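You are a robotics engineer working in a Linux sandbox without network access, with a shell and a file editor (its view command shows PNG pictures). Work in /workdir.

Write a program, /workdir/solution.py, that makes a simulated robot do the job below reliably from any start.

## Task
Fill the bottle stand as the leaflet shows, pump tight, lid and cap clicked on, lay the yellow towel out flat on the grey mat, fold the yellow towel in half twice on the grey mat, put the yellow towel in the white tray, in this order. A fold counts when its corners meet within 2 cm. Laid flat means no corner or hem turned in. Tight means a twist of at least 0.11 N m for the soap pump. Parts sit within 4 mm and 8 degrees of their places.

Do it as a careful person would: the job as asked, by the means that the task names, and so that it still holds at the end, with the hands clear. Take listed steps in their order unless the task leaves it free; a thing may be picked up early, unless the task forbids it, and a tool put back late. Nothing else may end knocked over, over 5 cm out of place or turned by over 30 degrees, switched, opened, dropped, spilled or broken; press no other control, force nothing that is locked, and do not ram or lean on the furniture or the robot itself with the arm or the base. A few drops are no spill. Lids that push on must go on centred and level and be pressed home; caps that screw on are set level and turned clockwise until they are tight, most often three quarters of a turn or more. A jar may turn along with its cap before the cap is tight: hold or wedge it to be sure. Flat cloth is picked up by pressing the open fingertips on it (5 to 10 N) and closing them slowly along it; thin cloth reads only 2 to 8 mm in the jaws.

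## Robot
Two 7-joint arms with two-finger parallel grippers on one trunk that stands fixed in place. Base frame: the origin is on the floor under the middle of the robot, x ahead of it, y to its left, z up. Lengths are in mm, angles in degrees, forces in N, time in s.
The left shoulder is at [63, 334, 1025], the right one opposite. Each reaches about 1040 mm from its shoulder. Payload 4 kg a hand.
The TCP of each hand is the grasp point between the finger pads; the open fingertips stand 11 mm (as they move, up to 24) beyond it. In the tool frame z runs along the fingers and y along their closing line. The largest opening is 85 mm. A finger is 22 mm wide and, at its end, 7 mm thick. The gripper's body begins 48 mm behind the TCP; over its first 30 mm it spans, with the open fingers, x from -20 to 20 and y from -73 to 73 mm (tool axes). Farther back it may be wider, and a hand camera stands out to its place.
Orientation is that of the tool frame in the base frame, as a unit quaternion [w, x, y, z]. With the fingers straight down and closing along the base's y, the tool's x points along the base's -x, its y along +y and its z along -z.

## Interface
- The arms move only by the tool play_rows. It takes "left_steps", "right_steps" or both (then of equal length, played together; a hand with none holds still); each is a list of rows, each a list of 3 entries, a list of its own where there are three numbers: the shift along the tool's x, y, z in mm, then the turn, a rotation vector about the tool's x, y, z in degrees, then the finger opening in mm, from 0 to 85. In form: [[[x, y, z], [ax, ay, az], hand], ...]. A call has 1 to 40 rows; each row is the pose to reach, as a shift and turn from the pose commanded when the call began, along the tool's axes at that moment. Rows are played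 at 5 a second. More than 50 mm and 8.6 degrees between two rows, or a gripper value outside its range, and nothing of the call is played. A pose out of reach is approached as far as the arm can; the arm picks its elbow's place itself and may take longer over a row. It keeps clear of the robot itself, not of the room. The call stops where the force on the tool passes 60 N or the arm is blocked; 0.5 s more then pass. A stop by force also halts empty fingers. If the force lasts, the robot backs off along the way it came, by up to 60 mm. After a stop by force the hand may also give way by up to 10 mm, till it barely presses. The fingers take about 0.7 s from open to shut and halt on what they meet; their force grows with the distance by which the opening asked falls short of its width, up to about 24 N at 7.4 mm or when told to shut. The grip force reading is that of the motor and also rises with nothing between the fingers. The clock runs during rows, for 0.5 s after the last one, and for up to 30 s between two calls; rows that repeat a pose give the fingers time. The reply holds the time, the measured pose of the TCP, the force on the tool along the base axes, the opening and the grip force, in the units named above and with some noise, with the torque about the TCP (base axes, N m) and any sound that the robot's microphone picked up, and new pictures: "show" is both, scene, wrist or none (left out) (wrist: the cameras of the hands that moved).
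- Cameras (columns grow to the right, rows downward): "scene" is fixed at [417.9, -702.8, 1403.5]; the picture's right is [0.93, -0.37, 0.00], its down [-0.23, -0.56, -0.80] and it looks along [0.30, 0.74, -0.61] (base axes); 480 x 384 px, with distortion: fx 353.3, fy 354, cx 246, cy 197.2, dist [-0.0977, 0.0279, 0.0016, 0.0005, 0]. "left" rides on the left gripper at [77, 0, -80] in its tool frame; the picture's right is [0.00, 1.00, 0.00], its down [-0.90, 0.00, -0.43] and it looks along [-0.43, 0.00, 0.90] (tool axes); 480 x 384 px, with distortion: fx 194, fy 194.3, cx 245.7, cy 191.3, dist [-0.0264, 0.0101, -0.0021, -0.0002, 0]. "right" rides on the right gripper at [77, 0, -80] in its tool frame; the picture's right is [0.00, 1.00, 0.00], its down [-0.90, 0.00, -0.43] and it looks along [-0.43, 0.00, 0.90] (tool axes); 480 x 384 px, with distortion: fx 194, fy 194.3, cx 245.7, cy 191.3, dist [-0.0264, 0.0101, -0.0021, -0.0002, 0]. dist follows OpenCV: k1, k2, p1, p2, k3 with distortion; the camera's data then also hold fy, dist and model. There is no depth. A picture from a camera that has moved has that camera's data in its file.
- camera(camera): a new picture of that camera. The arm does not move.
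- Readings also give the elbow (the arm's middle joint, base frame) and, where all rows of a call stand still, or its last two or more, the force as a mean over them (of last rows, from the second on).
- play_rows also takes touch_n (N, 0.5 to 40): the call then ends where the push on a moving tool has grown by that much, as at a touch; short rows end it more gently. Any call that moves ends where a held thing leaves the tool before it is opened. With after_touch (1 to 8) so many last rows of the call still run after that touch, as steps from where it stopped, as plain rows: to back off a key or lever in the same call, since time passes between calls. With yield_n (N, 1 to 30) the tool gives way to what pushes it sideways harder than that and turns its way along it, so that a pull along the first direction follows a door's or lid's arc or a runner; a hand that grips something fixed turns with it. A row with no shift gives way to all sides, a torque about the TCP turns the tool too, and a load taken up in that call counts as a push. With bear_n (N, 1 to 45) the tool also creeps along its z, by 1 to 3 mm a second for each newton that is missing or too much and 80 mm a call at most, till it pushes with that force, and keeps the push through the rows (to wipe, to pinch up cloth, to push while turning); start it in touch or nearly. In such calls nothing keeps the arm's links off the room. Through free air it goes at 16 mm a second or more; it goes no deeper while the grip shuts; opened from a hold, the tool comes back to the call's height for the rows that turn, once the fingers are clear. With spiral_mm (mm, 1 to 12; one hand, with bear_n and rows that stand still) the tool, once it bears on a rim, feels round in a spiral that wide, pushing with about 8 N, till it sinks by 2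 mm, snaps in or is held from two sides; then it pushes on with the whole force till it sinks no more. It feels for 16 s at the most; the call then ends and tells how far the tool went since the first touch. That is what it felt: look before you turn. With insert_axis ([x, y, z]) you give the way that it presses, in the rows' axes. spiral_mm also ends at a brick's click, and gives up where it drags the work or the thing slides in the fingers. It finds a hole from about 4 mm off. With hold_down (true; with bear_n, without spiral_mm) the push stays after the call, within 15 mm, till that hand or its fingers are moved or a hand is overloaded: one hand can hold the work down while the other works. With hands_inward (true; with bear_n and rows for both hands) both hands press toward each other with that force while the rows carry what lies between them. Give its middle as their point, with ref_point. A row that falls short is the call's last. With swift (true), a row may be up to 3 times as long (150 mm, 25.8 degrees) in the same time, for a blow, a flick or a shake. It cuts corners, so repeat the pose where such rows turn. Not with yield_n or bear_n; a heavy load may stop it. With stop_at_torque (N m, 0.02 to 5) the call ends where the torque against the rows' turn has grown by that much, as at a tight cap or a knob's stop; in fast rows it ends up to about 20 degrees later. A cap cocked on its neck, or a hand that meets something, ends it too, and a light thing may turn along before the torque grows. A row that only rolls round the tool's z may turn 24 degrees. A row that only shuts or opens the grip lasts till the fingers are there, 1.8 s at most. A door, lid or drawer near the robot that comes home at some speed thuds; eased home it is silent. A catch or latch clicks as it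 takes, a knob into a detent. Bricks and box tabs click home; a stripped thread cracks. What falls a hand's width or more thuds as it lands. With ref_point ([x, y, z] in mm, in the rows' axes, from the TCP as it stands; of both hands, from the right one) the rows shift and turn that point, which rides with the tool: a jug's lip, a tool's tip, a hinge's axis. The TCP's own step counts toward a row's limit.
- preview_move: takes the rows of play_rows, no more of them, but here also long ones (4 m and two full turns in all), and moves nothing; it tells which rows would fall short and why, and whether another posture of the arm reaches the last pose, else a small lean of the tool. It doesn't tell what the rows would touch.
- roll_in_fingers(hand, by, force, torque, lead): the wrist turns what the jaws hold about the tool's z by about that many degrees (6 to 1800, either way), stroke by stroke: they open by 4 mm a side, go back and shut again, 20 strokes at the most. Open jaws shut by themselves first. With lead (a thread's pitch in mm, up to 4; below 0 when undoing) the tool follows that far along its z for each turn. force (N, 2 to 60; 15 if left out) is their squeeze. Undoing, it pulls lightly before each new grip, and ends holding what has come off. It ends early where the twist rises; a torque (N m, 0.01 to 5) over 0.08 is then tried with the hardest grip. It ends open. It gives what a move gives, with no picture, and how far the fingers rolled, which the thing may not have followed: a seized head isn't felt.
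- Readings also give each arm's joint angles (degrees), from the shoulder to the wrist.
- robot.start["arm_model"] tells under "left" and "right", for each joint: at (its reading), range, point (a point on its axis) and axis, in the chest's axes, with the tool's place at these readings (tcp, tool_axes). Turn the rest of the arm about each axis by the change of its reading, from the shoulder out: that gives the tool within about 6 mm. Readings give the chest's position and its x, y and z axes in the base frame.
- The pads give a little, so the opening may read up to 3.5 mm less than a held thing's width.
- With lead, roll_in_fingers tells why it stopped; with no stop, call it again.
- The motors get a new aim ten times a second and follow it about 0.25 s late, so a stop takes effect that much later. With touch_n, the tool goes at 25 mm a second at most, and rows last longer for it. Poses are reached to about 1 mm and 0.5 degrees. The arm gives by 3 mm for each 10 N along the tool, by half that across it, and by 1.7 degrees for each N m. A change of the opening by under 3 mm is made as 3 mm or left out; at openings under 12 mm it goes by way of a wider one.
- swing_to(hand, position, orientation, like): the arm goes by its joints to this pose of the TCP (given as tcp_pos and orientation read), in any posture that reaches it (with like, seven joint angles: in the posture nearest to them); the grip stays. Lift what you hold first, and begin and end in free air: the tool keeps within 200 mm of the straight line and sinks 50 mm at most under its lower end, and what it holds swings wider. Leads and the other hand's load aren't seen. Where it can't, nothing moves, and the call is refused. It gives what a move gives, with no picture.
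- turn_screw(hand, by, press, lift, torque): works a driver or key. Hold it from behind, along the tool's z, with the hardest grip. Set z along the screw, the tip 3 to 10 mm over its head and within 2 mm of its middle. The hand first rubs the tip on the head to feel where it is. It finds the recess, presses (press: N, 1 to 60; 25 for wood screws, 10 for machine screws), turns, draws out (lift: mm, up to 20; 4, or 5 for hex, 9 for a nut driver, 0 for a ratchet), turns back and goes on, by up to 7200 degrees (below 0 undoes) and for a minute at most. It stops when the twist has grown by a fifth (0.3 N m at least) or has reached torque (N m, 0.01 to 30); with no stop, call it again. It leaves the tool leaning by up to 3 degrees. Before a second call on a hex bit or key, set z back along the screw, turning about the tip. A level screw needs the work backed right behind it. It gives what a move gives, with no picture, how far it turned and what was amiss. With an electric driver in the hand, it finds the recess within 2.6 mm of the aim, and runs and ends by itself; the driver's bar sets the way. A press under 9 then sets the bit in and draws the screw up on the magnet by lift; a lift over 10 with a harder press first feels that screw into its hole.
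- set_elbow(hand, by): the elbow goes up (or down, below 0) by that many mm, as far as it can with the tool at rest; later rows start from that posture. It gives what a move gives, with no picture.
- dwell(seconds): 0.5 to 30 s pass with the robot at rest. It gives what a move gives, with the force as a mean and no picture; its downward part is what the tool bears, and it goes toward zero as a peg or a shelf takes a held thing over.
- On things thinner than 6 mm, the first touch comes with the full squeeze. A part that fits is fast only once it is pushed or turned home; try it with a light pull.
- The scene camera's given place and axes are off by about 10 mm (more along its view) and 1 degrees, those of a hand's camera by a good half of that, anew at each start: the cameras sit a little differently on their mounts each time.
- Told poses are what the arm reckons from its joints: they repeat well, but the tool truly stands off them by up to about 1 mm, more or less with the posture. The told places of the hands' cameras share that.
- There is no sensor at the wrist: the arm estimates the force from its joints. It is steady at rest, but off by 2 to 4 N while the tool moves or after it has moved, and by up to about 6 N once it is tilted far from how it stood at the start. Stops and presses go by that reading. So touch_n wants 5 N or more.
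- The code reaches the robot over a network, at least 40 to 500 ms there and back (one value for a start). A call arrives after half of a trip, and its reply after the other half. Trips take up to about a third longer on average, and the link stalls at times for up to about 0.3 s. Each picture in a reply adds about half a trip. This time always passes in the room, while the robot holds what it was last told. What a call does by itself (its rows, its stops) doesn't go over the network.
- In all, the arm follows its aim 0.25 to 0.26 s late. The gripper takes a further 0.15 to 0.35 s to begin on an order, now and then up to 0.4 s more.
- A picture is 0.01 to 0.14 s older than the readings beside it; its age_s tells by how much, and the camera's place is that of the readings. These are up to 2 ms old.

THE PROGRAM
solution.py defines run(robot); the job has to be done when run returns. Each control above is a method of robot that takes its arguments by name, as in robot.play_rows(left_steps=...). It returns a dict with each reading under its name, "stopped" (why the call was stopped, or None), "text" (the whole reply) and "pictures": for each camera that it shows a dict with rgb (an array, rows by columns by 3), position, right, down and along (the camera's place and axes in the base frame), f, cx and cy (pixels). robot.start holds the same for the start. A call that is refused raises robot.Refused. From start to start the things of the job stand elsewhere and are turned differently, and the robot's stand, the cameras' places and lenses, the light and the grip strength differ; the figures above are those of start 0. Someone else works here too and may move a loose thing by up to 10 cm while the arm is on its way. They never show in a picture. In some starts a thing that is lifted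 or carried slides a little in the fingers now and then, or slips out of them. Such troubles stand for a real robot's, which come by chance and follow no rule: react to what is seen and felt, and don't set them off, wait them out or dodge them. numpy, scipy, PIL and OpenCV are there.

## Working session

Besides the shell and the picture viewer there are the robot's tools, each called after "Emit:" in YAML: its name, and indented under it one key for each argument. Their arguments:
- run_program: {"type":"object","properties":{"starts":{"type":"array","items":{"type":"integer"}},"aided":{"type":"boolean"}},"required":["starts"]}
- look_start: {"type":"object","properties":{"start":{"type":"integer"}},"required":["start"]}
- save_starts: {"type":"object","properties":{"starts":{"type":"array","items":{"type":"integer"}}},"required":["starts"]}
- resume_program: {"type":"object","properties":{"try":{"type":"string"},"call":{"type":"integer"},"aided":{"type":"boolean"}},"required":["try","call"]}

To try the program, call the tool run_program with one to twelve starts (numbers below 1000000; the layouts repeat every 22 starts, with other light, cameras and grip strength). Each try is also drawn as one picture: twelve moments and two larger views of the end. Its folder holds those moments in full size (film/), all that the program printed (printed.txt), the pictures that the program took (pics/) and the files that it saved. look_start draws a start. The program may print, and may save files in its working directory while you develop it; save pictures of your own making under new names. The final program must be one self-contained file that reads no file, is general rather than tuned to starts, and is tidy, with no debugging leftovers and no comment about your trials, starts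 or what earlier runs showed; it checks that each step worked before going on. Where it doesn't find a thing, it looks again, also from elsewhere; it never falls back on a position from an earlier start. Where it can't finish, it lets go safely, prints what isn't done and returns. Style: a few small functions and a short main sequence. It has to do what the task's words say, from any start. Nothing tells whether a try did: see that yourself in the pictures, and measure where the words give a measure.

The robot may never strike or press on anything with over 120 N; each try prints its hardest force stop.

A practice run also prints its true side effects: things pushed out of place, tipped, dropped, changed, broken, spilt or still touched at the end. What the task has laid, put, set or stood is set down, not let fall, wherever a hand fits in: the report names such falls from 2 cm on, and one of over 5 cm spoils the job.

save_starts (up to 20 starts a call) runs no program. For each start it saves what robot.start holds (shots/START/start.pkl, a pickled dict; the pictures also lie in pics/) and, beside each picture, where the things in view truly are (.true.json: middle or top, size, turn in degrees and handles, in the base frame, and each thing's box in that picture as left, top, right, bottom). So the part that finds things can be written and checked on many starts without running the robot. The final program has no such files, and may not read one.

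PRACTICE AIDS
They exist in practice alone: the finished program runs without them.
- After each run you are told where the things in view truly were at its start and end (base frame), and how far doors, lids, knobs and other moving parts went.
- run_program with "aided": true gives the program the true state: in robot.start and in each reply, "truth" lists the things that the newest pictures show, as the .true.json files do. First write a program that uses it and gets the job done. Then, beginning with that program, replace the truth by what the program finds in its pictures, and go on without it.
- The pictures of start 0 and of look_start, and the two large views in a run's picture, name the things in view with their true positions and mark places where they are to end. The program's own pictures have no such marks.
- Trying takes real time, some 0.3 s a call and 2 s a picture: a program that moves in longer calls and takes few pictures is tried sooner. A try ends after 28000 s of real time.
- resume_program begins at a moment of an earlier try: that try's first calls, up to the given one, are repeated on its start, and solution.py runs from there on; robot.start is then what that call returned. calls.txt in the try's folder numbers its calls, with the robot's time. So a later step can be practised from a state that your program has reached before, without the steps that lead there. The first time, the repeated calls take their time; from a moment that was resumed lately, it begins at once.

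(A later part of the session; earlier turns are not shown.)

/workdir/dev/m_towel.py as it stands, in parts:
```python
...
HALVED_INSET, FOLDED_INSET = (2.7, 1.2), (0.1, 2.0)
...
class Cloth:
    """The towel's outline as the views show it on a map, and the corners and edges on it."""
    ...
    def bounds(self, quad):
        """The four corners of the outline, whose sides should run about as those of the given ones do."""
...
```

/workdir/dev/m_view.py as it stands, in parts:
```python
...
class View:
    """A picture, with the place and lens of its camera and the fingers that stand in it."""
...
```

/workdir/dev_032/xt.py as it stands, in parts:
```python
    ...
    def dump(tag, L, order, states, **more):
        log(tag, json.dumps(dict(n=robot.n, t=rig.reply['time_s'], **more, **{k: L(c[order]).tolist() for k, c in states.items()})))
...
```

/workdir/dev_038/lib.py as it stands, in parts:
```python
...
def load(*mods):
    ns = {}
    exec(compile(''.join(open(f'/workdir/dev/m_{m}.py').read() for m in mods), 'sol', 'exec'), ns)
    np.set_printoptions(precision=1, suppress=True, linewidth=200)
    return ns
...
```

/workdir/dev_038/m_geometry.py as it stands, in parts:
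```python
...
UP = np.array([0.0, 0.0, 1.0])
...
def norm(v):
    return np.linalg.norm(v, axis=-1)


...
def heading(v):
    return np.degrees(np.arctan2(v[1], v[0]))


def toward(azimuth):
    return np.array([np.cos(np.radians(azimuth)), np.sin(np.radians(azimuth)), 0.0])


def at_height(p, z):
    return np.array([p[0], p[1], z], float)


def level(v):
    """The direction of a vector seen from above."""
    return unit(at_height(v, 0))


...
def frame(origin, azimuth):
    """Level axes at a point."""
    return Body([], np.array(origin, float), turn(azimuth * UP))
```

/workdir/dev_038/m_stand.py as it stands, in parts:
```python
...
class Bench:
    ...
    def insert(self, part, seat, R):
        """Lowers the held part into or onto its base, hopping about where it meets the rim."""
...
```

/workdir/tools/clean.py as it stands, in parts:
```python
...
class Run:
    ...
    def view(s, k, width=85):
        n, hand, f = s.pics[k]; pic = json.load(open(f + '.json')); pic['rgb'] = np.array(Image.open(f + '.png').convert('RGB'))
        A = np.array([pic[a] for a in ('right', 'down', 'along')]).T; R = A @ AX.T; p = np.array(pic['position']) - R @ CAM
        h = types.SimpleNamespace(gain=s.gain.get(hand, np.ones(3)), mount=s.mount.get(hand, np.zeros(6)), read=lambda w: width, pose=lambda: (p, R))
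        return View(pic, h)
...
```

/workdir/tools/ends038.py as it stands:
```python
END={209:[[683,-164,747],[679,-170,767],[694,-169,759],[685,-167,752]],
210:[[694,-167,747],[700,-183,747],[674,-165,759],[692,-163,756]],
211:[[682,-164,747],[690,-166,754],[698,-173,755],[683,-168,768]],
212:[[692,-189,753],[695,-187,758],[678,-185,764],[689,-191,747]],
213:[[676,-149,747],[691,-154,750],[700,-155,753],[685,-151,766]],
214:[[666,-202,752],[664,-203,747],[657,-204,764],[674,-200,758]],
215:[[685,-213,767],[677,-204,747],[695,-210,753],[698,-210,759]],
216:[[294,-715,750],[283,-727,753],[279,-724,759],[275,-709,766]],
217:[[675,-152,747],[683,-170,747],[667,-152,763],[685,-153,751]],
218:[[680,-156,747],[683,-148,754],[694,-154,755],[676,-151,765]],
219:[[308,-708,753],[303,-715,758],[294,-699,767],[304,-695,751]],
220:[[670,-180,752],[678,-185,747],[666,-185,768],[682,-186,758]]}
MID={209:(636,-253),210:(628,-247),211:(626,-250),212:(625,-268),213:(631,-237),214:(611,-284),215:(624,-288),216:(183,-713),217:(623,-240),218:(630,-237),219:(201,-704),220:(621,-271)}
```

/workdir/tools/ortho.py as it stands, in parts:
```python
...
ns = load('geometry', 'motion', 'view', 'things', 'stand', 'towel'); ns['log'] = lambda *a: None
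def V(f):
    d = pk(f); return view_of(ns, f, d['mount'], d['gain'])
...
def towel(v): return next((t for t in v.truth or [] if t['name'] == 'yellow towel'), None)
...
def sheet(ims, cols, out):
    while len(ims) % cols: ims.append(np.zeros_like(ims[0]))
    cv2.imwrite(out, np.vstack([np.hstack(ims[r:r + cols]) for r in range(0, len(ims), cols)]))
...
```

```bash
cd /workdir; cat > tools/moves.py <<'E'
import json,glob,sys,numpy as np
f=lambda c:str(np.asarray(c).round().astype(int).tolist()).replace(' ','')
def axes(q):
    q=np.array(q)[:,:2]; x=q[0]+q[1]-q[2]-q[3]; x/=np.linalg.norm(x); y=np.array([-x[1],x[0]]); y*=np.sign(y@(q[0]-q[1])); return np.c_[x,y]
def rel(c,A):
    c=np.array(c)[:,:2]@A; return c-c.mean(0)
sp=lambda c:np.linalg.norm(np.array(c)[:,None,:2]-np.array(c)[None,:,:2],axis=-1).max()
R=[]
for p in sorted(glob.glob(f'/workdir/runs/{sys.argv[1]}_start*/log.txt')):
    st=p.split('start')[1].split('/')[0]; k=0
    for l in open(p):
        if l.startswith('FQ '): k=0
        if l.startswith('MOVE '): d=json.loads(l[5:]); d['st']=st; d['k']=k; k+=1; R.append(d)
        if l.startswith('RUB '): d=json.loads(l[4:]); d.update(st=st,v='r',tag='rub',k=k,q0=d['q1']); R.append(d)
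if __name__=='__main__':
  for d in sorted(R,key=lambda d:(d['tag'],d['v'])):
    A0,A1=axes(d['q0']),axes(d['q1']); b=rel(d['B'],A0); z=rel(d['Z'],A1)
    s=z-b; s-=np.median(s,0)
    print(d['tag'],d['v'],d['st'],d['k'],f"w{d.get('w',0):.0f} S{sp(d['B']):.0f}>{sp(d['Z']):.0f}",'shift',f(s),'end',f(z-z[0])[7:],'top',int(d.get('top',0)))
E
python3 tools/moves.py 039
```

```text
back A 310 1 w19 S21>17 shift [[-2,-4],[1,3],[1,3],[-1,-3]] end [13,-9],[14,-10],[4,-12]] top 794
back A 311 1 w20 S16>24 shift [[-5,4],[-1,2],[1,-2],[3,-5]] end [12,-7],[23,-9],[9,-10]] top 787
back A 313 1 w22 S12>16 shift [[5,-3],[1,-2],[-1,2],[-5,3]] end [0,-2],[2,5],[-14,4]] top 783
back A 322 1 w19 S17>16 shift [[2,1],[3,-1],[-2,0],[-3,0]] end [9,-2],[14,-4],[-2,-4]] top 789
back L 308 1 w21 S15>11 shift [[2,-2],[0,2],[-3,6],[0,-4]] end [0,-7],[1,-2],[-9,-5]] top 787
back L 308 5 w21 S52>51 shift [[4,1],[-4,5],[-2,-1],[2,-7]] end [12,-26],[19,-47],[0,-41]] top 791
back L 310 1 w18 S15>13 shift [[-2,2],[1,0],[-1,0],[1,-5]] end [4,7],[10,5],[-3,3]] top 794
back L 313 5 w23 S23>20 shift [[0,2],[-1,0],[0,0],[3,-7]] end [-2,-6],[-1,-3],[-19,-6]] top 784
back L 315 1 w20 S20>17 shift [[2,0],[1,0],[-1,2],[-1,-3]] end [0,6],[1,4],[-15,8]] top 795
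back L 315 7 w18 S37>57 shift [[-53,6],[5,5],[5,-5],[-5,-7]] end [51,-12],[51,-26],[19,1]] top 795
back L 316 3 w16 S24>45 shift [[35,-24],[-1,4],[-1,2],[1,-2]] end [-27,6],[-31,7],[-45,6]] top 791
back L 317 3 w17 S20>26 shift [[0,5],[0,2],[-4,-2],[5,-6]] end [-11,-12],[4,-25],[-4,-22]] top 788
back L 318 1 w17 S18>18 shift [[2,-3],[2,0],[-2,0],[-2,2]] end [4,14],[13,7],[-4,14]] top 780
back L 318 5 w16 S39>27 shift [[13,-6],[-5,3],[-2,1],[2,-1]] end [-4,-8],[3,-27],[-14,-24]] top 788
back L 319 1 w20 S22>30 shift [[-5,4],[0,2],[0,-2],[4,-9]] end [8,-16],[12,-28],[-1,-23]] top 802
back L 324 3 w20 S28>23 shift [[10,-6],[0,3],[0,3],[0,-3]] end [-7,-4],[-2,-18],[-21,-10]] top 793
back T 310 3 w20 S15>21 shift [[-5,16],[-2,1],[2,-1],[2,-2]] end [3,-12],[11,-18],[-4,-18]] top 788
back T 310 3 w22 S21>22 shift [[2,1],[0,-1],[0,-2],[-3,2]] end [10,-13],[13,-18],[-2,-17]] top 795
back T 311 1 w19 S16>30 shift [[1,11],[1,-5],[-1,2],[-4,-2]] end [2,-27],[7,-22],[-11,-28]] top 785
back T 311 3 w21 S25>20 shift [[10,6],[2,0],[-2,0],[-4,-1]] end [4,-12],[9,-18],[-8,-18]] top 793
back T 313 3 w26 S16>22 shift [[1,-3],[2,-2],[-1,2],[-2,4]] end [2,-3],[-2,3],[-18,6]] top 791
back T 313 9 w24 S34>43 shift [[1,3],[2,1],[-2,-1],[-1,-6]] end [1,-18],[-6,-28],[-23,-36]] top 786
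back T 315 5 w17 S26>36 shift [[-1,2],[3,-5],[1,-1],[-10,1]] end [-5,-15],[0,-20],[-33,-13]] top 789
back T 316 1 w17 S20>34 shift [[7,11],[7,-11],[-7,1],[-9,-1]] end [7,-30],[2,-21],[-12,-32]] top 793
back T 317 1 w17 S15>24 shift [[13,1],[-2,0],[2,-3],[-3,0]] end [-10,-11],[2,-12],[-17,-16]] top 786
back T 318 7 w17 S37>48 shift [[11,-3],[-8,8],[-3,3],[3,-11]] end [-40,7],[-29,-14],[-39,-28]] top 790
back T 319 3 w20 S43>29 shift [[11,-5],[7,-8],[-7,5],[-11,8]] end [6,-18],[4,-27],[-7,-28]] top 794
back T 321 1 w19 S14>29 shift [[-5,12],[1,3],[0,-3],[0,-7]] end [7,-16],[7,-20],[-5,-29]] top 785
back T 322 3 w19 S25>30 shift [[-4,2],[5,0],[1,0],[-1,-5]] end [20,-6],[27,-14],[13,-24]] top 783
back T 324 1 w18 S15>21 shift [[-1,4],[1,2],[2,-3],[-1,-2]] end [8,-4],[14,-16],[-3,-9]] top 785
back U 308 3 w18 S16>29 shift [[2,0],[0,2],[0,-7],[-13,0]] end [-3,-10],[0,-19],[-27,-11]] top 786
back U 310 5 w16 S24>55 shift [[7,18],[-12,10],[-1,-10],[1,-18]] end [-7,-12],[11,-42],[-3,-55]] top 791
back U 311 3 w20 S35>56 shift [[-4,17],[5,-2],[4,-10],[-12,2]] end [14,-42],[17,-54],[-17,-49]] top 785
back U 313 7 w20 S20>33 shift [[-4,15],[-1,5],[1,-5],[1,-10]] end [2,-15],[4,-25],[-14,-30]] top 782
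back U 315 3 w13 S19>31 shift [[6,8],[-1,1],[1,-6],[-9,-1]] end [-8,-4],[-2,-14],[-31,-2]] top 787
back U 316 1 w15 S31>70 shift [[-10,30],[6,-1],[-2,1],[2,-10]] end [15,-49],[21,-55],[5,-69]] top 784
back U 317 5 w15 S41>49 shift [[18,-8],[-7,3],[7,-2],[-10,2]] end [-32,-12],[-6,-35],[-40,-27]] top 794
back U 318 3 w12 S20>33 shift [[-8,27],[2,3],[1,-3],[-1,-9]] end [9,-14],[17,-29],[-4,-30]] top 786
back U 319 1 w14 S23>44 shift [[2,15],[-1,2],[1,-2],[-4,-5]] end [-5,-25],[3,-33],[-18,-40]] top 790
back U 321 3 w21 S32>43 shift [[3,6],[-1,3],[1,-3],[-6,-4]] end [3,-18],[8,-29],[-11,-41]] top 786
back U 322 1 w17 S29>52 shift [[0,21],[1,5],[-1,-7],[0,-5]] end [2,-24],[21,-47],[0,-37]] top 782
back U 324 5 w16 S41>66 shift [[0,21],[5,4],[0,-4],[-9,-4]] end [8,-32],[6,-66],[-30,-57]] top 784
fwd A 310 0 w14 S13>21 shift [[-1,6],[0,-5],[3,-6],[0,5]] end [10,-16],[12,-18],[2,-14]] top 788
fwd A 311 0 w19 S13>16 shift [[0,1],[0,-2],[3,-1],[-2,1]] end [8,-5],[16,-2],[1,-1]] top 781
fwd A 313 0 w18 S14>12 shift [[6,-2],[-1,-1],[1,1],[-8,3]] end [4,-3],[8,-1],[-4,-2]] top 785
fwd A 322 0 w18 S20>18 shift [[1,-1],[2,-1],[-1,1],[-4,4]] end [10,0],[18,-3],[5,-2]] top 785
fwd L 308 0 w18 S14>15 shift [[0,6],[0,-2],[0,-3],[0,2]] end [2,-10],[7,-9],[-7,-3]] top 781
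fwd L 308 4 w18 S29>42 shift [[-18,12],[-1,-2],[2,-7],[1,2]] end [15,-24],[19,-37],[-8,-20]] top 785
fwd L 310 0 w17 S18>15 shift [[7,0],[1,-1],[-1,0],[-3,3]] end [1,9],[9,7],[-6,11]] top 782
fwd L 310 4 w18 S22>28 shift [[2,2],[-3,-1],[0,-6],[0,1]] end [6,-16],[11,-26],[-4,-19]] top 786
fwd L 311 4 w26 S20>26 shift [[6,-6],[4,-2],[-4,2],[-9,11]] end [1,-7],[-2,-10],[-24,-1]] top 785
fwd L 313 4 w22 S21>23 shift [[1,1],[-1,2],[2,-2],[-4,-1]] end [0,-4],[-1,-1],[-22,3]] top 785
fwd L 315 0 w16 S14>20 shift [[3,3],[0,-3],[0,-3],[-4,4]] end [1,6],[5,2],[-13,11]] top 783
fwd L 315 6 w21 S36>37 shift [[1,-5],[-1,0],[-7,0],[5,23]] end [-7,-11],[-8,-15],[-29,14]] top 792
fwd L 316 2 w15 S34>24 shift [[-2,-4],[1,3],[2,-3],[-1,12]] end [10,-22],[6,-20],[-11,-16]] top 784
fwd L 317 2 w18 S24>20 shift [[-3,-1],[-3,1],[3,-6],[5,5]] end [-10,-9],[9,-18],[-9,-11]] top 788
fwd L 317 0 w18 S16>21 shift [[0,0],[1,-1],[0,0],[-7,6]] end [5,-7],[11,-12],[-6,-1]] top 781
fwd L 318 0 w16 S20>18 shift [[3,0],[0,-2],[0,0],[-2,3]] end [4,10],[16,4],[-1,8]] top 779
fwd L 318 4 w15 S33>39 shift [[-2,1],[2,-1],[0,-4],[0,3]] end [14,-17],[18,-34],[-2,-28]] top 782
fwd L 319 0 w17 S22>21 shift [[-3,13],[0,0],[0,-2],[2,0]] end [3,-14],[8,-20],[-10,-9]] top 788
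fwd L 324 2 w17 S21>28 shift [[5,7],[0,-2],[0,-4],[-3,2]] end [3,-13],[9,-26],[-11,-14]] top 781
fwd T 310 2 w20 S13>20 shift [[5,2],[1,-2],[-1,-2],[-8,2]] end [1,3],[4,0],[-16,3]] top 797
fwd T 310 2 w19 S17>21 shift [[0,4],[-1,1],[1,-1],[0,-2]] end [12,-11],[15,-15],[4,-18]] top 791
fwd T 311 0 w18 S15>17 shift [[2,9],[-2,-1],[0,1],[0,-3]] end [1,-11],[7,-12],[-7,-16]] top 784
fwd T 311 2 w19 S24>25 shift [[1,0],[0,2],[0,-3],[-3,0]] end [11,-6],[21,-12],[5,-11]] top 789
fwd T 313 2 w20 S16>16 shift [[0,3],[1,1],[-2,-3],[0,-1]] end [1,-4],[0,-2],[-15,-1]] top 783
fwd T 313 8 w22 S33>32 shift [[2,-2],[2,0],[-2,0],[-2,1]] end [2,-13],[0,-23],[-18,-27]] top 785
fwd T 315 4 w17 S31>27 shift [[-1,4],[-1,-1],[1,1],[7,-8]] end [-9,-9],[-1,-16],[-23,-13]] top 786
fwd T 316 0 w15 S18>20 shift [[4,8],[0,-1],[0,1],[-1,-7]] end [6,-8],[14,-11],[3,-20]] top 783
fwd T 317 0 w17 S13>17 shift [[-1,4],[-1,-1],[1,1],[1,-7]] end [5,-10],[12,-8],[0,-17]] top 786
fwd T 318 6 w15 S27>37 shift [[13,0],[-1,0],[-2,4],[1,-4]] end [-18,-7],[-12,-22],[-26,-27]] top 786
fwd T 319 2 w22 S30>45 shift [[-10,4],[-6,6],[6,-4],[11,-10]] end [13,-15],[28,-36],[21,-37]] top 793
fwd T 321 0 w18 S13>14 shift [[0,7],[-1,0],[0,0],[1,-4]] end [1,-7],[2,-5],[-10,-10]] top 781
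fwd T 322 2 w16 S16>25 shift [[-5,5],[-3,3],[3,-3],[8,-8]] end [11,-4],[21,-12],[10,-17]] top 781
fwd T 324 0 w17 S15>15 shift [[-2,6],[0,1],[1,-1],[0,-2]] end [6,-2],[11,-9],[-3,-3]] top 783
fwd U 308 2 w16 S11>16 shift [[0,5],[0,0],[0,-5],[-3,0]] end [-1,-11],[1,-11],[-12,-10]] top 788
fwd U 310 4 w15 S21>24 shift [[-7,-2],[1,6],[0,2],[0,-4]] end [11,-4],[19,-15],[3,-20]] top 798
fwd U 311 2 w16 S30>35 shift [[-2,2],[1,6],[0,-2],[0,-3]] end [5,-23],[8,-26],[-9,-34]] top 785
fwd U 313 6 w19 S20>20 shift [[0,0],[0,0],[0,-3],[0,0]] end [-2,-5],[-1,-6],[-19,-5]] top 779
fwd U 315 2 w12 S17>19 shift [[0,2],[0,-1],[1,-2],[-1,1]] end [-1,3],[2,0],[-16,7]] top 784
fwd U 316 0 w11 S17>31 shift [[5,21],[-2,3],[2,-3],[-6,-3]] end [0,-18],[13,-25],[-6,-30]] top 777
fwd U 317 4 w12 S26>39 shift [[0,12],[3,2],[0,-2],[-9,-3]] end [-7,-22],[4,-39],[-13,-37]] top 781
fwd U 318 2 w14 S18>20 shift [[4,4],[0,1],[0,-1],[-3,-4]] end [-1,10],[8,2],[-11,6]] top 791
fwd U 319 0 w12 S13>18 shift [[6,9],[-1,-1],[1,1],[-1,-5]] end [0,-9],[4,-10],[-11,-15]] top 788
fwd U 319 4 w17 S29>33 shift [[-2,0],[0,2],[5,0],[0,-4]] end [7,-17],[10,-27],[-6,-32]] top 790
fwd U 321 2 w17 S29>32 shift [[-1,0],[-2,1],[1,0],[1,-3]] end [7,-15],[9,-20],[-3,-32]] top 786
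fwd U 322 0 w11 S23>28 shift [[1,12],[0,3],[0,-3],[-2,-4]] end [2,-5],[22,-18],[1,-8]] top 781
fwd U 324 4 w14 S23>39 shift [[-3,14],[6,4],[3,-6],[-9,-4]] end [2,-14],[4,-38],[-27,-29]] top 783
rub r 308 5 w0 S42>52 shift [[-6,7],[0,1],[0,-1],[4,-6]] end [20,-29],[25,-45],[1,-33]] top 0
rub r 310 3 w0 S20>15 shift [[0,0],[0,0],[0,0],[4,-3]] end [1,3],[4,-1],[-11,0]] top 0
rub r 311 1 w0 S17>16 shift [[-1,0],[0,0],[0,0],[0,1]] end [2,-11],[8,-12],[-6,-15]] top 0
rub r 311 5 w0 S26>26 shift [[0,0],[0,0],[0,0],[0,-2]] end [1,-6],[-2,-9],[-25,-2]] top 0
rub r 313 9 w0 S32>34 shift [[0,2],[0,0],[0,0],[1,-2]] end [0,-15],[-4,-25],[-20,-27]] top 0
rub r 315 5 w0 S27>26 shift [[0,0],[0,0],[0,-1],[0,1]] end [-9,-8],[-1,-17],[-23,-12]] top 0
rub r 316 1 w0 S31>31 shift [[0,0],[0,0],[0,-1],[1,0]] end [-1,-18],[13,-26],[-7,-30]] top 0
rub r 316 1 w0 S20>20 shift [[-1,0],[0,0],[0,0],[0,0]] end [7,-8],[15,-11],[3,-20]] top 0
rub r 317 1 w0 S17>15 shift [[0,0],[0,0],[0,0],[-1,2]] end [5,-10],[12,-8],[-2,-15]] top 0
rub r 317 5 w0 S39>41 shift [[-1,1],[0,0],[0,-1],[1,0]] end [-7,-23],[5,-41],[-12,-38]] top 0
rub r 318 7 w0 S37>37 shift [[2,-3],[0,0],[0,0],[-1,2]] end [-21,-3],[-16,-19],[-31,-20]] top 0
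rub r 319 1 w0 S18>23 shift [[0,4],[0,1],[0,-1],[0,-1]] end [-2,-12],[3,-15],[-12,-19]] top 0
rub r 319 1 w0 S21>22 shift [[0,0],[0,0],[0,0],[0,-2]] end [3,-14],[7,-21],[-10,-11]] top 0
rub r 319 3 w0 S45>43 shift [[2,-1],[0,1],[0,1],[0,-2]] end [10,-15],[22,-37],[14,-41]] top 0
rub r 322 1 w0 S28>29 shift [[1,1],[-1,0],[1,0],[-1,-1]] end [1,-7],[21,-20],[-1,-11]] top 0
rub r 322 1 w0 S18>17 shift [[2,0],[0,1],[0,0],[-2,-1]] end [8,0],[17,-4],[2,-3]] top 0
rub r 324 5 w0 S39>41 shift [[0,2],[0,1],[0,-1],[3,-1]] end [3,-15],[6,-40],[-22,-32]] top 0
```

```bash
cd /workdir; cat > tools/phases.py <<'E'
import sys; sys.argv=['','039']; sys.path.insert(0,'/workdir/tools')
from moves import *
for d in sorted(R,key=lambda d:(d['tag'],d['v'])):
    if d['tag']=='fwd' and d['v']!='U' and (d['k']==0 or d['v']=='T' and sp(d['B'])<25):
        A0,A1=axes(d['q0']),axes(d['q1']); b=rel(d['B'],A0); out=[]
        for ph,A in (('P',A0),('R',A1),('E',A1),('Z',A1)):
            s=rel(d[ph],A)-b; s-=s[1:3].mean(0); out.append(ph+f(s[[0,3]])+('z'+f(np.array(d[ph])[:,2]-744) if ph in 'RZ' else ''))
        print(d['v'],d['st'],d['k'],d['hand'][0],d['az'],d['tilt'],f"w{d['w']:.0f}/{d['w2']:.0f}",'B',f(b[1:]-b[0]),*out)
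E
python3 tools/phases.py; grep -h "^FQ\|^FS" runs/039_start*/log.txt | python3 -c "
import sys,json
for l in sys.stdin:
    d=json.loads(l[3:]); print(l[:2],d['spread'],d['seen'],end=' | ')
"
```

```text
A 310 0 r -126 4 w14/14 B [[9,-6],[8,-6],[1,-13]] P[[-1,1],[-5,4]] R[[-11,4],[2,4]]z[34,34,39,42] E[[-1,13],[-4,11]] Z[[-3,11],[-2,10]]z[6,10,15,24]
A 311 0 r -125 8 w19/18 B [[8,-2],[13,-1],[3,-2]] P[[1,2],[-2,2]] R[[-3,-2],[4,1]]z[16,22,23,39] E[[1,3],[-4,2]] Z[[-1,2],[-3,3]]z[3,6,9,19]
A 313 0 r -121 0 w18/17 B [[11,-4],[14,-3],[10,-6]] P[[-1,2],[-6,3]] R[[7,1],[-5,7]]z[23,26,30,38] E[[6,-2],[-9,3]] Z[[6,-2],[-8,3]]z[3,8,13,19]
A 322 0 r -124 8 w18/17 B [[9,0],[20,-4],[10,-6]] P[[1,0],[-2,4]] R[[3,-2],[-5,6]]z[20,24,25,39] E[[2,0],[-6,5]] Z[[0,-1],[-5,4]]z[3,7,8,23]
L 308 0 r -120 4 w18/17 B [[2,-2],[7,0],[-6,0]] P[[0,0],[0,4]] R[[-4,6],[-1,1]]z[17,27,32,44] E[[0,8],[1,5]] Z[[0,8],[0,5]]z[5,9,14,25]
L 310 0 r -125 4 w17/16 B [[7,10],[17,7],[5,8]] P[[2,2],[0,2]] R[[5,3],[-1,0]]z[19,23,27,37] E[[7,2],[-3,3]] Z[[7,1],[-3,3]]z[3,7,13,20]
L 315 0 r -128 4 w16/15 B [[5,11],[8,8],[-6,10]] P[[2,2],[-1,3]] R[[4,6],[-3,1]]z[7,14,23,28] E[[4,7],[-3,7]] Z[[3,6],[-4,6]]z[3,8,13,18]
L 317 0 r -124 8 w18/17 B [[3,-6],[10,-12],[0,-6]] P[[-1,1],[-5,3]] R[[-6,-3],[-7,-1]]z[8,21,22,34] E[[-1,3],[-9,6]] Z[[-1,1],[-7,6]]z[3,11,11,19]
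L 318 0 r -123 8 w16/16 B [[7,13],[20,5],[4,6]] P[[4,2],[0,2]] R[[5,2],[0,1]]z[16,18,22,35] E[[4,2],[-2,3]] Z[[3,1],[-2,4]]z[3,6,8,18]
L 319 0 r -126 8 w17/17 B [[0,-2],[5,-5],[-14,5]] P[[5,2],[-5,0]] R[[-10,10],[1,-5]]z[22,32,34,39] E[[-2,15],[1,0]] Z[[-3,13],[2,0]]z[5,12,13,19]
T 310 2 r 161 4 w20/18 B [[4,7],[10,5],[-3,3]] P[[2,2],[-5,-1]] R[[5,2],[-13,-2]]z[26,32,38,40] E[[4,5],[-13,-2]] Z[[5,4],[-8,4]]z[3,8,14,19]
T 310 2 r 148 8 w19/17 B [[13,-9],[14,-10],[4,-12]] P[[2,3],[-2,-3]] R[[-2,-3],[0,-3]]z[25,33,37,44] E[[3,6],[-2,-1]] Z[[0,4],[0,-2]]z[5,9,14,23]
T 311 0 r 150 8 w18/16 B [[5,-1],[9,-3],[-5,-3]] P[[0,0],[0,1]] R[[-1,5],[5,-5]]z[14,27,34,50] E[[3,9],[2,-3]] Z[[3,9],[2,-3]]z[3,9,15,26]
T 311 2 r 161 4 w19/18 B [[12,-7],[23,-9],[9,-10]] P[[2,0],[-3,-1]] R[[-3,-7],[1,-2]]z[29,35,39,46] E[[1,1],[-3,-1]] Z[[1,1],[-3,0]]z[3,7,9,20]
T 313 2 r 151 0 w20/19 B [[0,-2],[2,5],[-14,4]] P[[0,0],[1,-1]] R[[0,5],[5,9]]z[31,36,43,45] E[[0,5],[-2,-1]] Z[[1,4],[0,-1]]z[3,8,14,20]
T 316 0 r 149 8 w15/13 B [[9,0],[18,-4],[8,-5]] P[[1,2],[-1,2]] R[[-2,2],[3,-5]]z[28,35,40,48] E[[5,9],[-2,-6]] Z[[4,8],[-1,-7]]z[4,9,13,22]
T 317 0 r 145 12 w17/15 B [[5,-5],[10,-5],[-3,-5]] P[[0,1],[-1,0]] R[[-5,-2],[4,-3]]z[3,17,23,37] E[[-1,4],[1,-7]] Z[[-1,4],[1,-7]]z[4,9,14,23]
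T 321 0 r 144 8 w18/17 B [[2,0],[2,1],[-11,2]] P[[0,1],[1,1]] R[[-2,6],[2,-6]]z[24,32,37,48] E[[2,7],[1,-4]] Z[[1,7],[1,-4]]z[3,9,14,23]
T 322 2 r 163 4 w16/16 B [[9,-2],[14,-4],[-2,-4]] P[[0,0],[2,-5]] R[[-8,-1],[11,-7]]z[27,32,35,46] E[[-4,4],[8,-9]] Z[[-5,5],[8,-8]]z[6,10,11,22]
T 324 0 r 142 8 w17/16 B [[5,3],[9,-2],[-5,4]] P[[-1,1],[1,1]] R[[-4,4],[0,-1]]z[19,26,28,42] E[[-3,6],[1,-1]] Z[[-2,6],[0,-2]]z[4,12,12,26]
FQ 11 13 | FS 14 None | FQ 20 15 | FS 18 None | FQ 16 18 | FS 13 None | FQ 14 14 | FS 15 None | FQ 14 14 | FS 13 None | FQ 14 18 | FS 14 None | FS 21 None | FQ 17 14 | FQ 12 12 | FS 14 None | FQ 16 21 | FS 17 None | FQ 19 14 | FS 18 None | FQ 13 13 | FS 13 None | FQ 18 21 | FS 16 None | FQ 20 17 | FS 20 None | FQ 10 12 | FS 13 None | FQ 21 21 | FS 22 None | FQ 10 12 | FS 13 None | FQ 24 22 | FS 23 None | FQ 20 17 | FS 20 None | FQ 13 19 | FS 15 None | 
```

```bash
cd /workdir; cat > tools/port.py <<'E'
import sys,json,glob; sys.path.insert(0,'/workdir/tools')
from ortho import *
globals().update({k:v for k,v in ns.items() if not k.startswith('__')})
S=[]
for p in sorted(glob.glob('/workdir/runs/039_start*/log.txt')):
    for l in open(p):
        if l.startswith('MOVE '): m=json.loads(l[5:])
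        if l.startswith('PICS '):
            d=json.loads(l[5:]); d['dir']=p[:-8]; d['v']=m['v']; d['st']=p.split('start')[1][:3]; d['q']=np.array(d['q']); d['c']=np.array(d['c'],float); S.append(d)
def views(d): return [V(glob.glob(f"{d['dir']}/v/{n:03d}_*.pkl")[0]) for n in d['pics']]
sp=lambda c:np.linalg.norm(c[:,None,:2]-c[None,:,:2],axis=-1).max()
def crop(v,d,half=42,z=4,mark=True):
    uv=v.pixels(d['c']); c=uv.mean(0).round().astype(int)
    im=np.clip(v.rgb,0,255).astype(np.uint8)[...,::-1]; im=cv2.copyMakeBorder(im,half,half,half,half,0)[c[1]:c[1]+2*half,c[0]:c[0]+2*half]
    im=cv2.resize(im,None,fx=z,fy=z,interpolation=cv2.INTER_CUBIC)
    for k,p in enumerate(uv if mark else []): cv2.circle(im,tuple(((p-c+half+.5)*z).round().astype(int).tolist()),2,[(0,0,255),(0,160,0),(255,0,0),(255,0,255)][k],-1)
    return im
if __name__=='__main__':
    print(len(S),[len(d['pics']) for d in S])
    ims=[]
    for k in map(int,sys.argv[1].split(',')):
        d=S[k]
        for v in views(d): ims.append(crop(v,d,33,4))
        cv2.putText(ims[-3],f"{k} {d['v']} S{sp(d['c']):.0f}",(3,14),0,.5,(0,0,0),1)
    sheet(ims,6,'/workdir/viz/f2.png')
E
grep -n "def " dev/m_view.py | head -30; sed -n '/^class View/,/def votes/p' dev/m_view.py; python3 - <<'E'
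import sys; sys.path.insert(0,'/workdir/tools')
from port import *
print([(k,d['v'],round(sp(d['c']))) for k,d in enumerate(S)])
E
```

```text
5:def colour(hues=(0, 360), chromas=(0, 9), greens=(0, 999)):
7:    def test(rgb):
31:    def __init__(self, picture, hand=None):
40:    def mounted(self, mount):
46:    def project(self, points):
55:    def inside(self, pixels):
58:    def shows(self, points, others=()):
65:    def read(self, pixels):
69:    def colours(self, points):
73:    def mask(self, test):
81:    def votes(self, grid, test):
89:def agreed(views, grid, test):
95:def outline(body, solid, view, others):
111:def find_edges(view, points, tangents, reach, test):
129:def fit(body, views, spread, others=(), reaches=(6, 3, 2)):
137:    def pose(values):
142:    def gaps(values):
158:def photograph(hand):
162:def sight(hand, target, eye, floor):
183:def look(hand, target, azimuth, aside, above, floor):
class View:
    """A picture, with the place and lens of its camera and the fingers that stand in it."""

    def __init__(self, picture, hand=None):
        self.rgb = (picture["rgb"] * (hand.gain if hand else 1.0)).astype(np.float32)
        self.told = np.array(picture["position"], float), np.array([picture[k] for k in ("right", "down", "along")], float).T
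        self.focus = np.array([picture["f"], picture["fy"]])
        self.centre = np.array([picture["cx"], picture["cy"]])
        self.dist = np.array(picture["dist"], float)
        self.fingers = hand and Body(finger_solids(int(np.clip(hand.read("width"), 0, 85))), *hand.pose())
        self.mounted(hand.mount if hand else np.zeros(6))

    def mounted(self, mount):
        """Corrects the camera's place by a shift and a turn in its own axes."""
        position, axes = self.told
        self.position, self.axes = position + axes @ mount[:3], axes @ turn(mount[3:])
        return self

    def project(self, points):
        local = (points - self.position) @ self.axes
        x, y = np.moveaxis(np.clip(local[..., :2] / np.maximum(local[..., 2:], 1.0), -1.6, 1.6), -1, 0)
        k1, k2, p1, p2, k3 = self.dist
        r2 = x * x + y * y
        radial = 1 + r2 * (k1 + r2 * (k2 + r2 * k3))
        return self.centre + self.focus * np.stack([x * radial + 2 * p1 * x * y + p2 * (r2 + 2 * x * x),
                                                    y * radial + 2 * p2 * x * y + p1 * (r2 + 2 * y * y)], -1)

    def inside(self, pixels):
        return ((pixels > 1) & (pixels < np.array(self.rgb.shape[1::-1]) - 2)).all(-1)

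    def shows(self, points, others=()):
        """Which points lie in the picture, hidden neither by the fingers nor by other bodies."""
        shown = self.inside(self.project(points))
        for body in filter(None, [self.fingers, *others]):
            shown &= ~body.hides(self.position, points)
        return shown

    def read(self, pixels):
        return np.stack([ndimage.map_coordinates(self.rgb[..., c], [pixels[..., 1], pixels[..., 0]], order=1, mode="nearest")
                         for c in range(3)], -1)

    def colours(self, points):
        return self.read(self.project(points))

    @lru_cache(64)
    def mask(self, test):
        """The picture as 1 where it has a colour, 0 where it has not, and NaN on the fingers and at its border."""
        mask = test(self.rgb).astype(np.float32)
        for solid in self.fingers.solids if self.fingers else []:
            hull = cv2.convexHull(self.project(self.fingers.place(solid.points)).astype(np.int32))
            cv2.fillConvexPoly(mask, hull, float("nan"))
        return mask

    def votes(self, grid, test):
[(0, 'L', 15), (1, 'U', 16), (2, 'L', 42), (3, 'L', 15), (4, 'T', 20), (5, 'U', 24), (6, 'A', 21), (7, 'T', 21), (8, 'L', 28), (9, 'T', 17), (10, 'U', 35), (11, 'A', 16), (12, 'T', 25), (13, 'L', 26), (14, 'A', 12), (15, 'T', 16), (16, 'L', 23), (17, 'U', 20), (18, 'T', 32), (19, 'L', 20), (20, 'U', 19), (21, 'T', 27), (22, 'L', 37), (23, 'U', 31), (24, 'T', 20), (25, 'L', 24), (26, 'T', 17), (27, 'L', 20), (28, 'U', 39), (29, 'L', 21), (30, 'L', 18), (31, 'U', 20), (32, 'L', 39), (33, 'T', 37), (34, 'U', 18), (35, 'L', 21), (36, 'T', 45), (37, 'U', 33), (38, 'T', 14), (39, 'U', 32), (40, 'U', 28), (41, 'A', 18), (42, 'T', 25), (43, 'T', 15), (44, 'L', 28), (45, 'U', 39)]
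```

```bash
cd /workdir; sed -i 's/v.pixels(/v.project(/' tools/port.py; python3 tools/port.py 4,7,9,12,15,24,26,38,42,43
```

```text
46 [3, 3, 3, 3, 3, 3, 3, 3, 3, 3, 3, 3, 3, 3, 3, 3, 3, 3, 3, 3, 3, 3, 3, 3, 3, 3, 3, 3, 3, 3, 3, 3, 3, 3, 3, 3, 3, 3, 3, 3, 3, 3, 3, 3, 3, 3]
```

View /workdir/viz/f2.png

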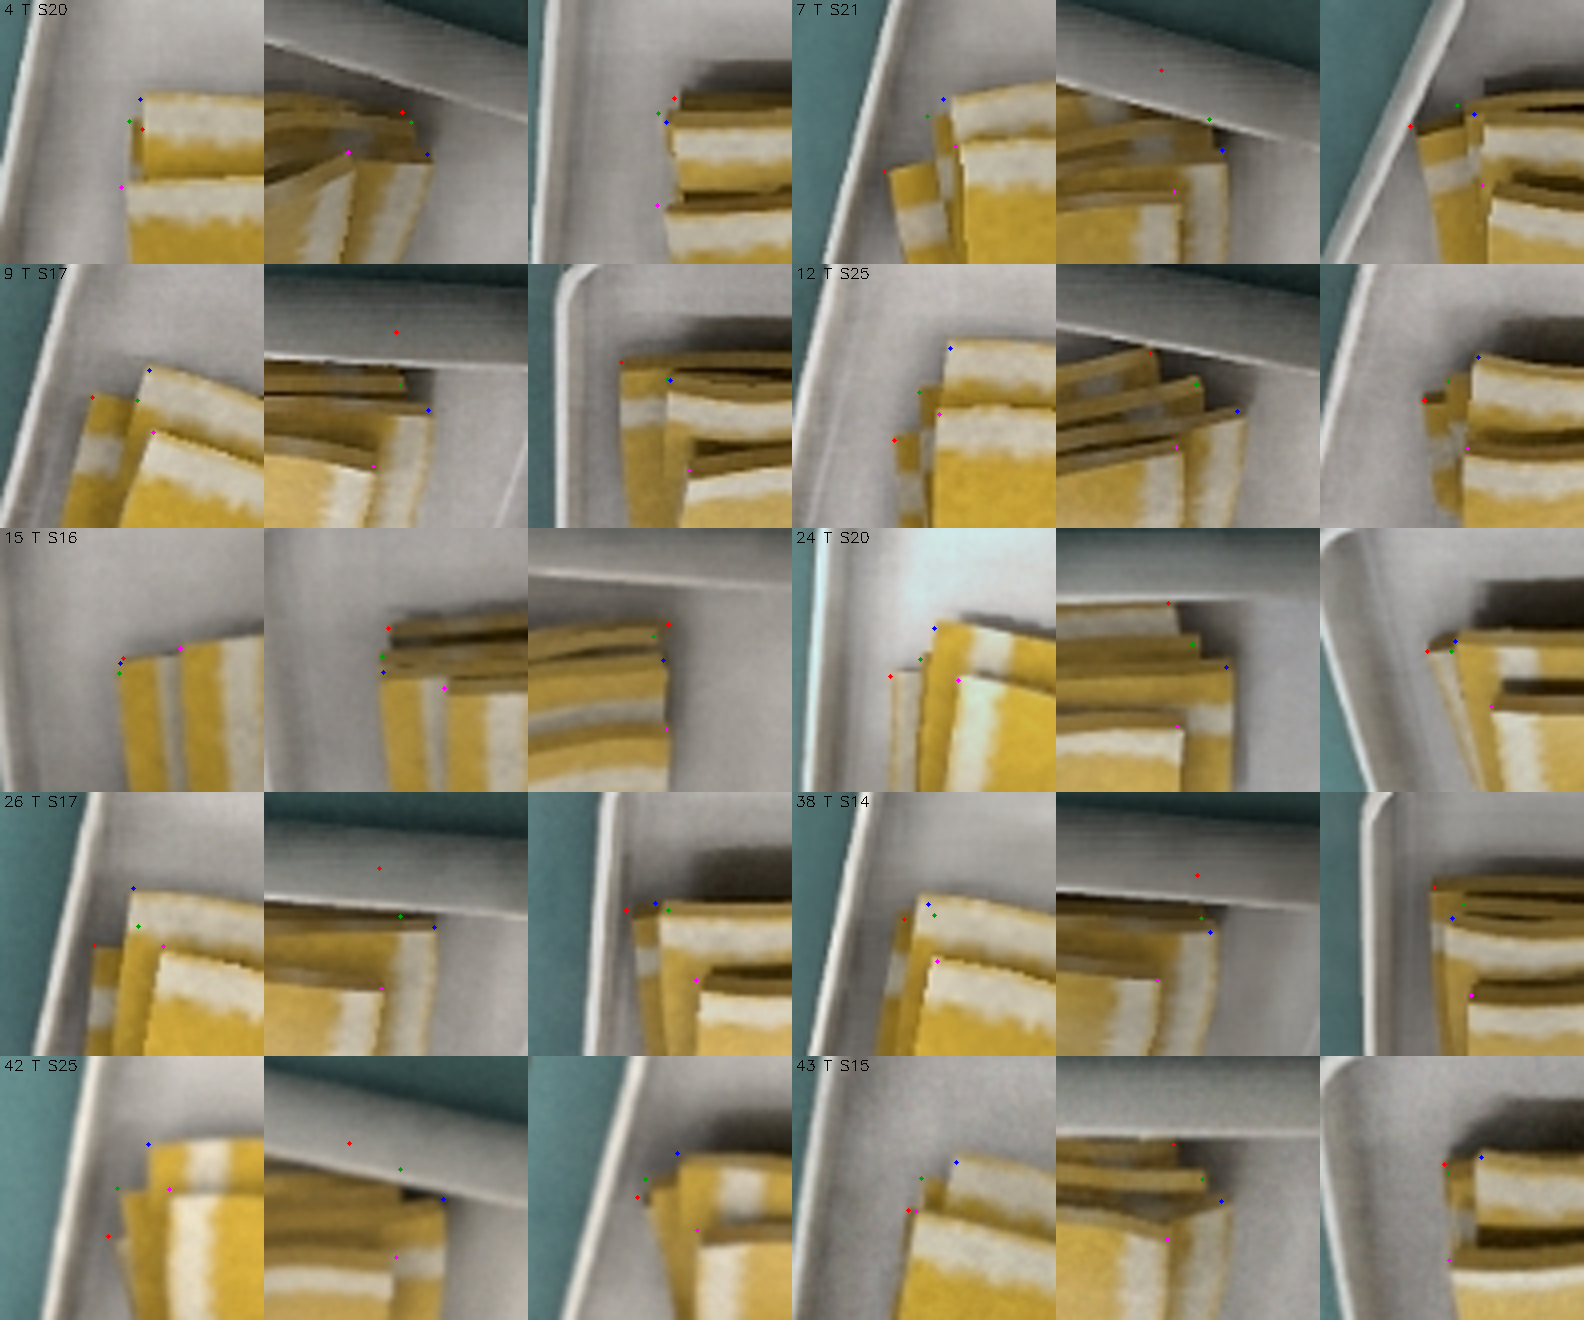

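```bash
cd /workdir; cat > tools/evalc.py <<'E'
import sys; sys.path.insert(0,'/workdir/tools')
from port import *
from moves_ import *
f=lambda c:str(np.asarray(c).round().astype(int).tolist()).replace(' ','')
def check(d,fn=None):
    q=d['q']; v=views(d)[0]; ways=level(q[3]-q[0]),level(q[1]-q[0])
    top,lower=(fn or layer_corners)(v,at_height(q[0],760),*ways,FOLDED_INSET); return top,lower
if __name__=='__main__':
  for k,d in enumerate(S):
    if sp(d['c'])>30: continue
    top,lower=check(d); A=axes(d['q']); o=d['c'][3,:2]; P=np.array([top,*lower])
    print(k,d['v'],f"S{sp(d['c']):.0f} seen{sp(P):.0f}",'true',f((d['c'][:3,:2]-o)@A),'top',f((top[:2]-o)@A),'lower',f((P[1:,:2]-o)@A))
E
sed -n '1,5p' tools/moves.py > tools/moves_.py; sed -i '$d' tools/moves_.py; cat tools/moves_.py | tail -2; python3 tools/evalc.py; python3 - <<'E'
import sys; sys.argv=['','039']; sys.path.insert(0,'/workdir/tools')
from moves import *
for v in 'T','L':
  o=[]
  for d in R:
    if d['tag']=='fwd' and d['v']==v:
        A=axes(d['q1']); t=np.array(d['tray'][:2]); q=(np.array(d['q1'])[:,:2]-t)@A; z=(np.array(d['Z'])[:,:2]-t)@A
        o.append([*q.mean(0),*z.max(0),*q[2], np.degrees(np.arctan2(A[1,0],A[0,0]))%90]); 
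  o=np.array(o); o[:,-1]=(o[:,-1]+45)%90-45; print(v,'mid,own max,heart,angle',o.mean(0).round(),o.std(0).round())
E
```

```text
def axes(q):
    q=np.array(q)[:,:2]; x=q[0]+q[1]-q[2]-q[3]; x/=np.linalg.norm(x); y=np.array([-x[1],x[0]]); y*=np.sign(y@(q[0]-q[1])); return np.c_[x,y]
0 L S15 seen14 true [[7,3],[9,-7],[14,-6]] top [1,-1] lower [[13,-9]]
1 U S16 seen14 true [[12,10],[11,-1],[13,-1]] top [-1,-3] lower [[9,6],[9,6]]
3 L S15 seen14 true [[6,-11],[7,-2],[15,-4]] top [1,-3] lower [[15,-7]]
4 T S20 seen19 true [[16,-3],[16,0],[20,-2]] top [2,-3] lower [[21,-4]]
5 U S24 seen24 true [[-3,20],[8,16],[15,5]] top [2,-4] lower [[17,15],[17,15]]
6 A S21 seen21 true [[-2,14],[8,-3],[9,-4]] top [1,-4] lower [[-2,10],[10,-7]]
7 T S21 seen20 true [[-4,18],[8,7],[11,3]] top [1,-3] lower [[-4,16],[8,5]]
8 L S28 seen19 true [[4,19],[10,3],[15,-7]] top [1,-4] lower [[3,16],[5,7]]
9 T S17 seen18 true [[7,16],[8,5],[14,4]] top [1,-2] lower [[5,16],[5,16]]
11 A S16 seen13 true [[-1,1],[7,-4],[15,-1]] top [2,0] lower [[15,-2]]
12 T S25 seen15 true [[-5,11],[6,5],[16,-1]] top [2,-1] lower [[16,-2],[5,5]]
13 L S26 seen24 true [[24,1],[25,-6],[22,-9]] top [0,0] lower [[24,-1]]
14 A S12 seen14 true [[4,2],[8,-2],[12,1]] top [-1,-2] lower [[13,0]]
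15 T S16 seen16 true [[15,1],[16,-3],[15,-1]] top [0,0] lower [[16,-3]]
16 L S23 seen21 true [[22,-3],[22,-7],[21,-4]] top [0,0] lower [[21,-5]]
17 U S20 seen27 true [[19,5],[17,0],[18,-1]] top [1,0] lower [[10,3],[-17,6]]
19 L S20 seen18 true [[13,-11],[14,-6],[17,-9]] top [2,-1] lower [[18,-10]]
20 U S19 seen21 true [[16,-7],[16,-3],[18,-7]] top [1,0] lower [[20,-9]]
21 T S27 seen25 true [[23,13],[15,5],[22,-3]] top [1,-1] lower [[24,11],[24,11]]
24 T S20 seen15 true [[-3,20],[3,12],[11,9]] top [1,-2] lower [[13,7],[13,7]]
25 L S24 seen17 true [[11,16],[21,-6],[16,-4]] top [2,-2] lower [[12,12],[12,12]]
26 T S17 seen16 true [[0,17],[6,7],[13,9]] top [0,-2] lower [[12,9],[12,9]]
27 L S20 seen13 true [[9,11],[-1,2],[17,-6]] top [0,-1] lower [[6,11],[6,11]]
29 L S21 seen20 true [[6,1],[11,-6],[17,-12]] top [0,-1] lower [[16,-12]]
30 L S18 seen18 true [[1,-8],[5,2],[17,-4]] top [1,1] lower [[18,-5]]
31 U S20 seen20 true [[11,-6],[11,5],[20,-4]] top [1,0] lower [[20,-5],[9,5]]
34 U S18 seen24 true [[11,15],[11,6],[15,5]] top [1,-4] lower [[17,13],[17,13]]
35 L S21 seen12 true [[10,9],[13,-6],[17,-11]] top [1,-2] lower [[9,7],[9,7]]
38 T S14 seen15 true [[10,10],[11,2],[13,4]] top [1,0] lower [[14,6],[14,6]]
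40 U S28 seen26 true [[-1,8],[1,3],[21,-10]] top [0,-3] lower [[1,7],[20,-11]]
41 A S18 seen14 true [[-5,2],[5,1],[13,-1]] top [0,-1] lower [[13,-4]]
42 T S25 seen13 true [[-10,17],[1,13],[11,5]] top [-1,-2] lower [[10,4],[10,4]]
43 T S15 seen15 true [[3,3],[9,1],[14,-6]] top [2,0] lower [[15,-7]]
44 L S28 seen16 true [[11,14],[14,1],[19,-13]] top [1,-1] lower [[11,11],[11,11]]
T mid,own max,heart,angle [ -7.  11.  72.  93. -65. -56.   7.] [ 4.  8.  6. 10. 10.  8.  7.]
L mid,own max,heart,angle [-12.  -2.  82.  69. -79. -69.   4.] [ 9.  7.  9. 11. 18. 10. 11.]
```

```bash
cd /workdir; cat > tools/cdata.py <<'E'
import sys; sys.path.insert(0,'/workdir/tools')
from port import *
import pickle
out=[]
def add(kind,name,v,q,k,z,c):
    ways=level(q[3-k]-q[k]),level(q[1-k]-q[k]); v.fingers=None
    out.append(dict(kind=kind,name=name,view=(v.rgb.astype(np.float16),v.position,v.axes,v.focus,v.centre,v.dist),corner=at_height(q[k],744+z),ways=ways,c=np.array(c,float)))
for k,d in enumerate(S): add('T',f"{k}{d['v']}",views(d)[0],d['q'],0,16,d['c'])
for run in '035','036','037','039':
  for p in sorted(glob.glob(f'/workdir/runs/{run}_start*/log.txt')):
    st=run+'_'+p.split('start')[1].split('/')[0]
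    for l in open(p):
        if l[:3] in('FQ ','FT ','F1 ') and (run!='035' or l[1]!='1'):
            d=json.loads(l[3:]); q=np.array(d['quad'])
            for k,n in enumerate(d['pics']):
                v=V(glob.glob(f"{p[:-8]}/v/{n:03d}_*.pkl")[0]); t=towel(v)
                if not t: continue
                c=np.array(t['own_corners'],float)
                if l[1]=='1': add('H',f'{st}:{n}',v,q,k,10,c[np.argsort(norm(c[:,:2]-q[k,:2]))[:2]])
                elif norm(c[:,:2].mean(0)-(v.position+v.axes[:,2]*0)[:2])<70: add('Q' if l[1]=='Q' else 'T',f'{st}:{n}',v,q,0,16,c)
import clean
from ends038 import END
for s,c in END.items():
    r=clean.Run(f'038_start{s}'); n=len(r.pics); v=r.view(n-2); c=np.array(c,float)
    cl=Cloth([r.view(n-4),r.view(n-3)],frame(r.mat.p+14*UP,heading(r.mat.R[:,0])),frame((0,0,0),0))
    g=np.array([cl.middle+106*toward(heading(c.mean(0)-cl.middle)+90*k) for k in range(4)]); q=cl.bounds(g)
    e=c[np.argsort(c[:,2])[-2:]]; b=e[0]-e[1]
    if abs(b@level(q[3]-q[0]))<abs(b@level(q[1]-q[0])): q=q[[0,3,2,1]]
    add('T',f'038_{s}',v,q,0,16,c)
pickle.dump(out,open('/workdir/viz/cdata.pkl','wb')); print([(k,sum(d['kind']==k for d in out)) for k in 'HQT'])
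E
time python3 tools/cdata.py
cat > tools/ceval.py <<'E'
import sys,pickle; sys.path.insert(0,'/workdir/tools')
from ortho import *
globals().update({k:v for k,v in ns.items() if not k.startswith('__')})
DATA=pickle.load(open('/workdir/viz/cdata.pkl','rb'))
sp=lambda c:np.linalg.norm(c[:,None,:2]-c[None,:,:2],axis=-1).max()
f=lambda c:str(np.asarray(c).round().astype(int).tolist()).replace(' ','')
def vw(d):
    v=View.__new__(View); rgb,v.position,v.axes,v.focus,v.centre,v.dist=d['view']; v.rgb=rgb.astype(np.float32); return v
def run(fn,kinds,show=3,most=32):
    for kind in kinds:
        E=[]
        for d in DATA:
            if d['kind']!=kind or sp(d['c'])>most: continue
            try: top,lower=fn(vw(d),d['corner'],*d['ways'],HALVED_INSET if kind=='H' else FOLDED_INSET)
            except Trouble: print('trouble',d['name']); continue
            A=-np.array(d['ways'])[:,:2].T; P=np.array([top,*lower]); c=d['c'][np.argsort(d['c'][:,2])]; o=c[norm(c[:,:2]-top[:2]).argmin() if 0 else -1,:2]
            e=sp(P)-sp(c); E.append((sp(c),sp(P)))
            if abs(e)>show: print(kind,d['name'],f"S{sp(c):.0f} seen{sp(P):.0f}",'true',f((c[:-1,:2]-o)@A),'top',f((top[:2]-o)@A),'lower',f((P[1:,:2]-o)@A))
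        E=np.array(E); e=E[:,1]-E[:,0]; print('==',kind,len(E),'median',np.median(e).round(1),'within2',(abs(e)<2).sum(),'under',(e<-3).sum(),'over',(e>3).sum(),
            [(lim,int(((E[:,1]<lim)&(E[:,0]>20.4)).sum()),int(((E[:,1]<lim)&(E[:,0]<=20.4)).sum())) for lim in(17,18,19)],'good',(E[:,0]<=20.4).sum())
if __name__=='__main__': run(layer_corners,'TQ',99)
E
python3 tools/ceval.py
```

```text
[('H', 114), ('Q', 51), ('T', 82)]
== T 67 median -1.2 within2 38 under 19 over 3 [(17, 7, 27), (18, 9, 33), (19, 10, 37)] good 42
== Q 51 median -1.3 within2 23 under 18 over 0 [(17, 5, 35), (18, 5, 39), (19, 5, 40)] good 43
real	0m30.105s
user	0m16.923s
sys	0m11.991s
```

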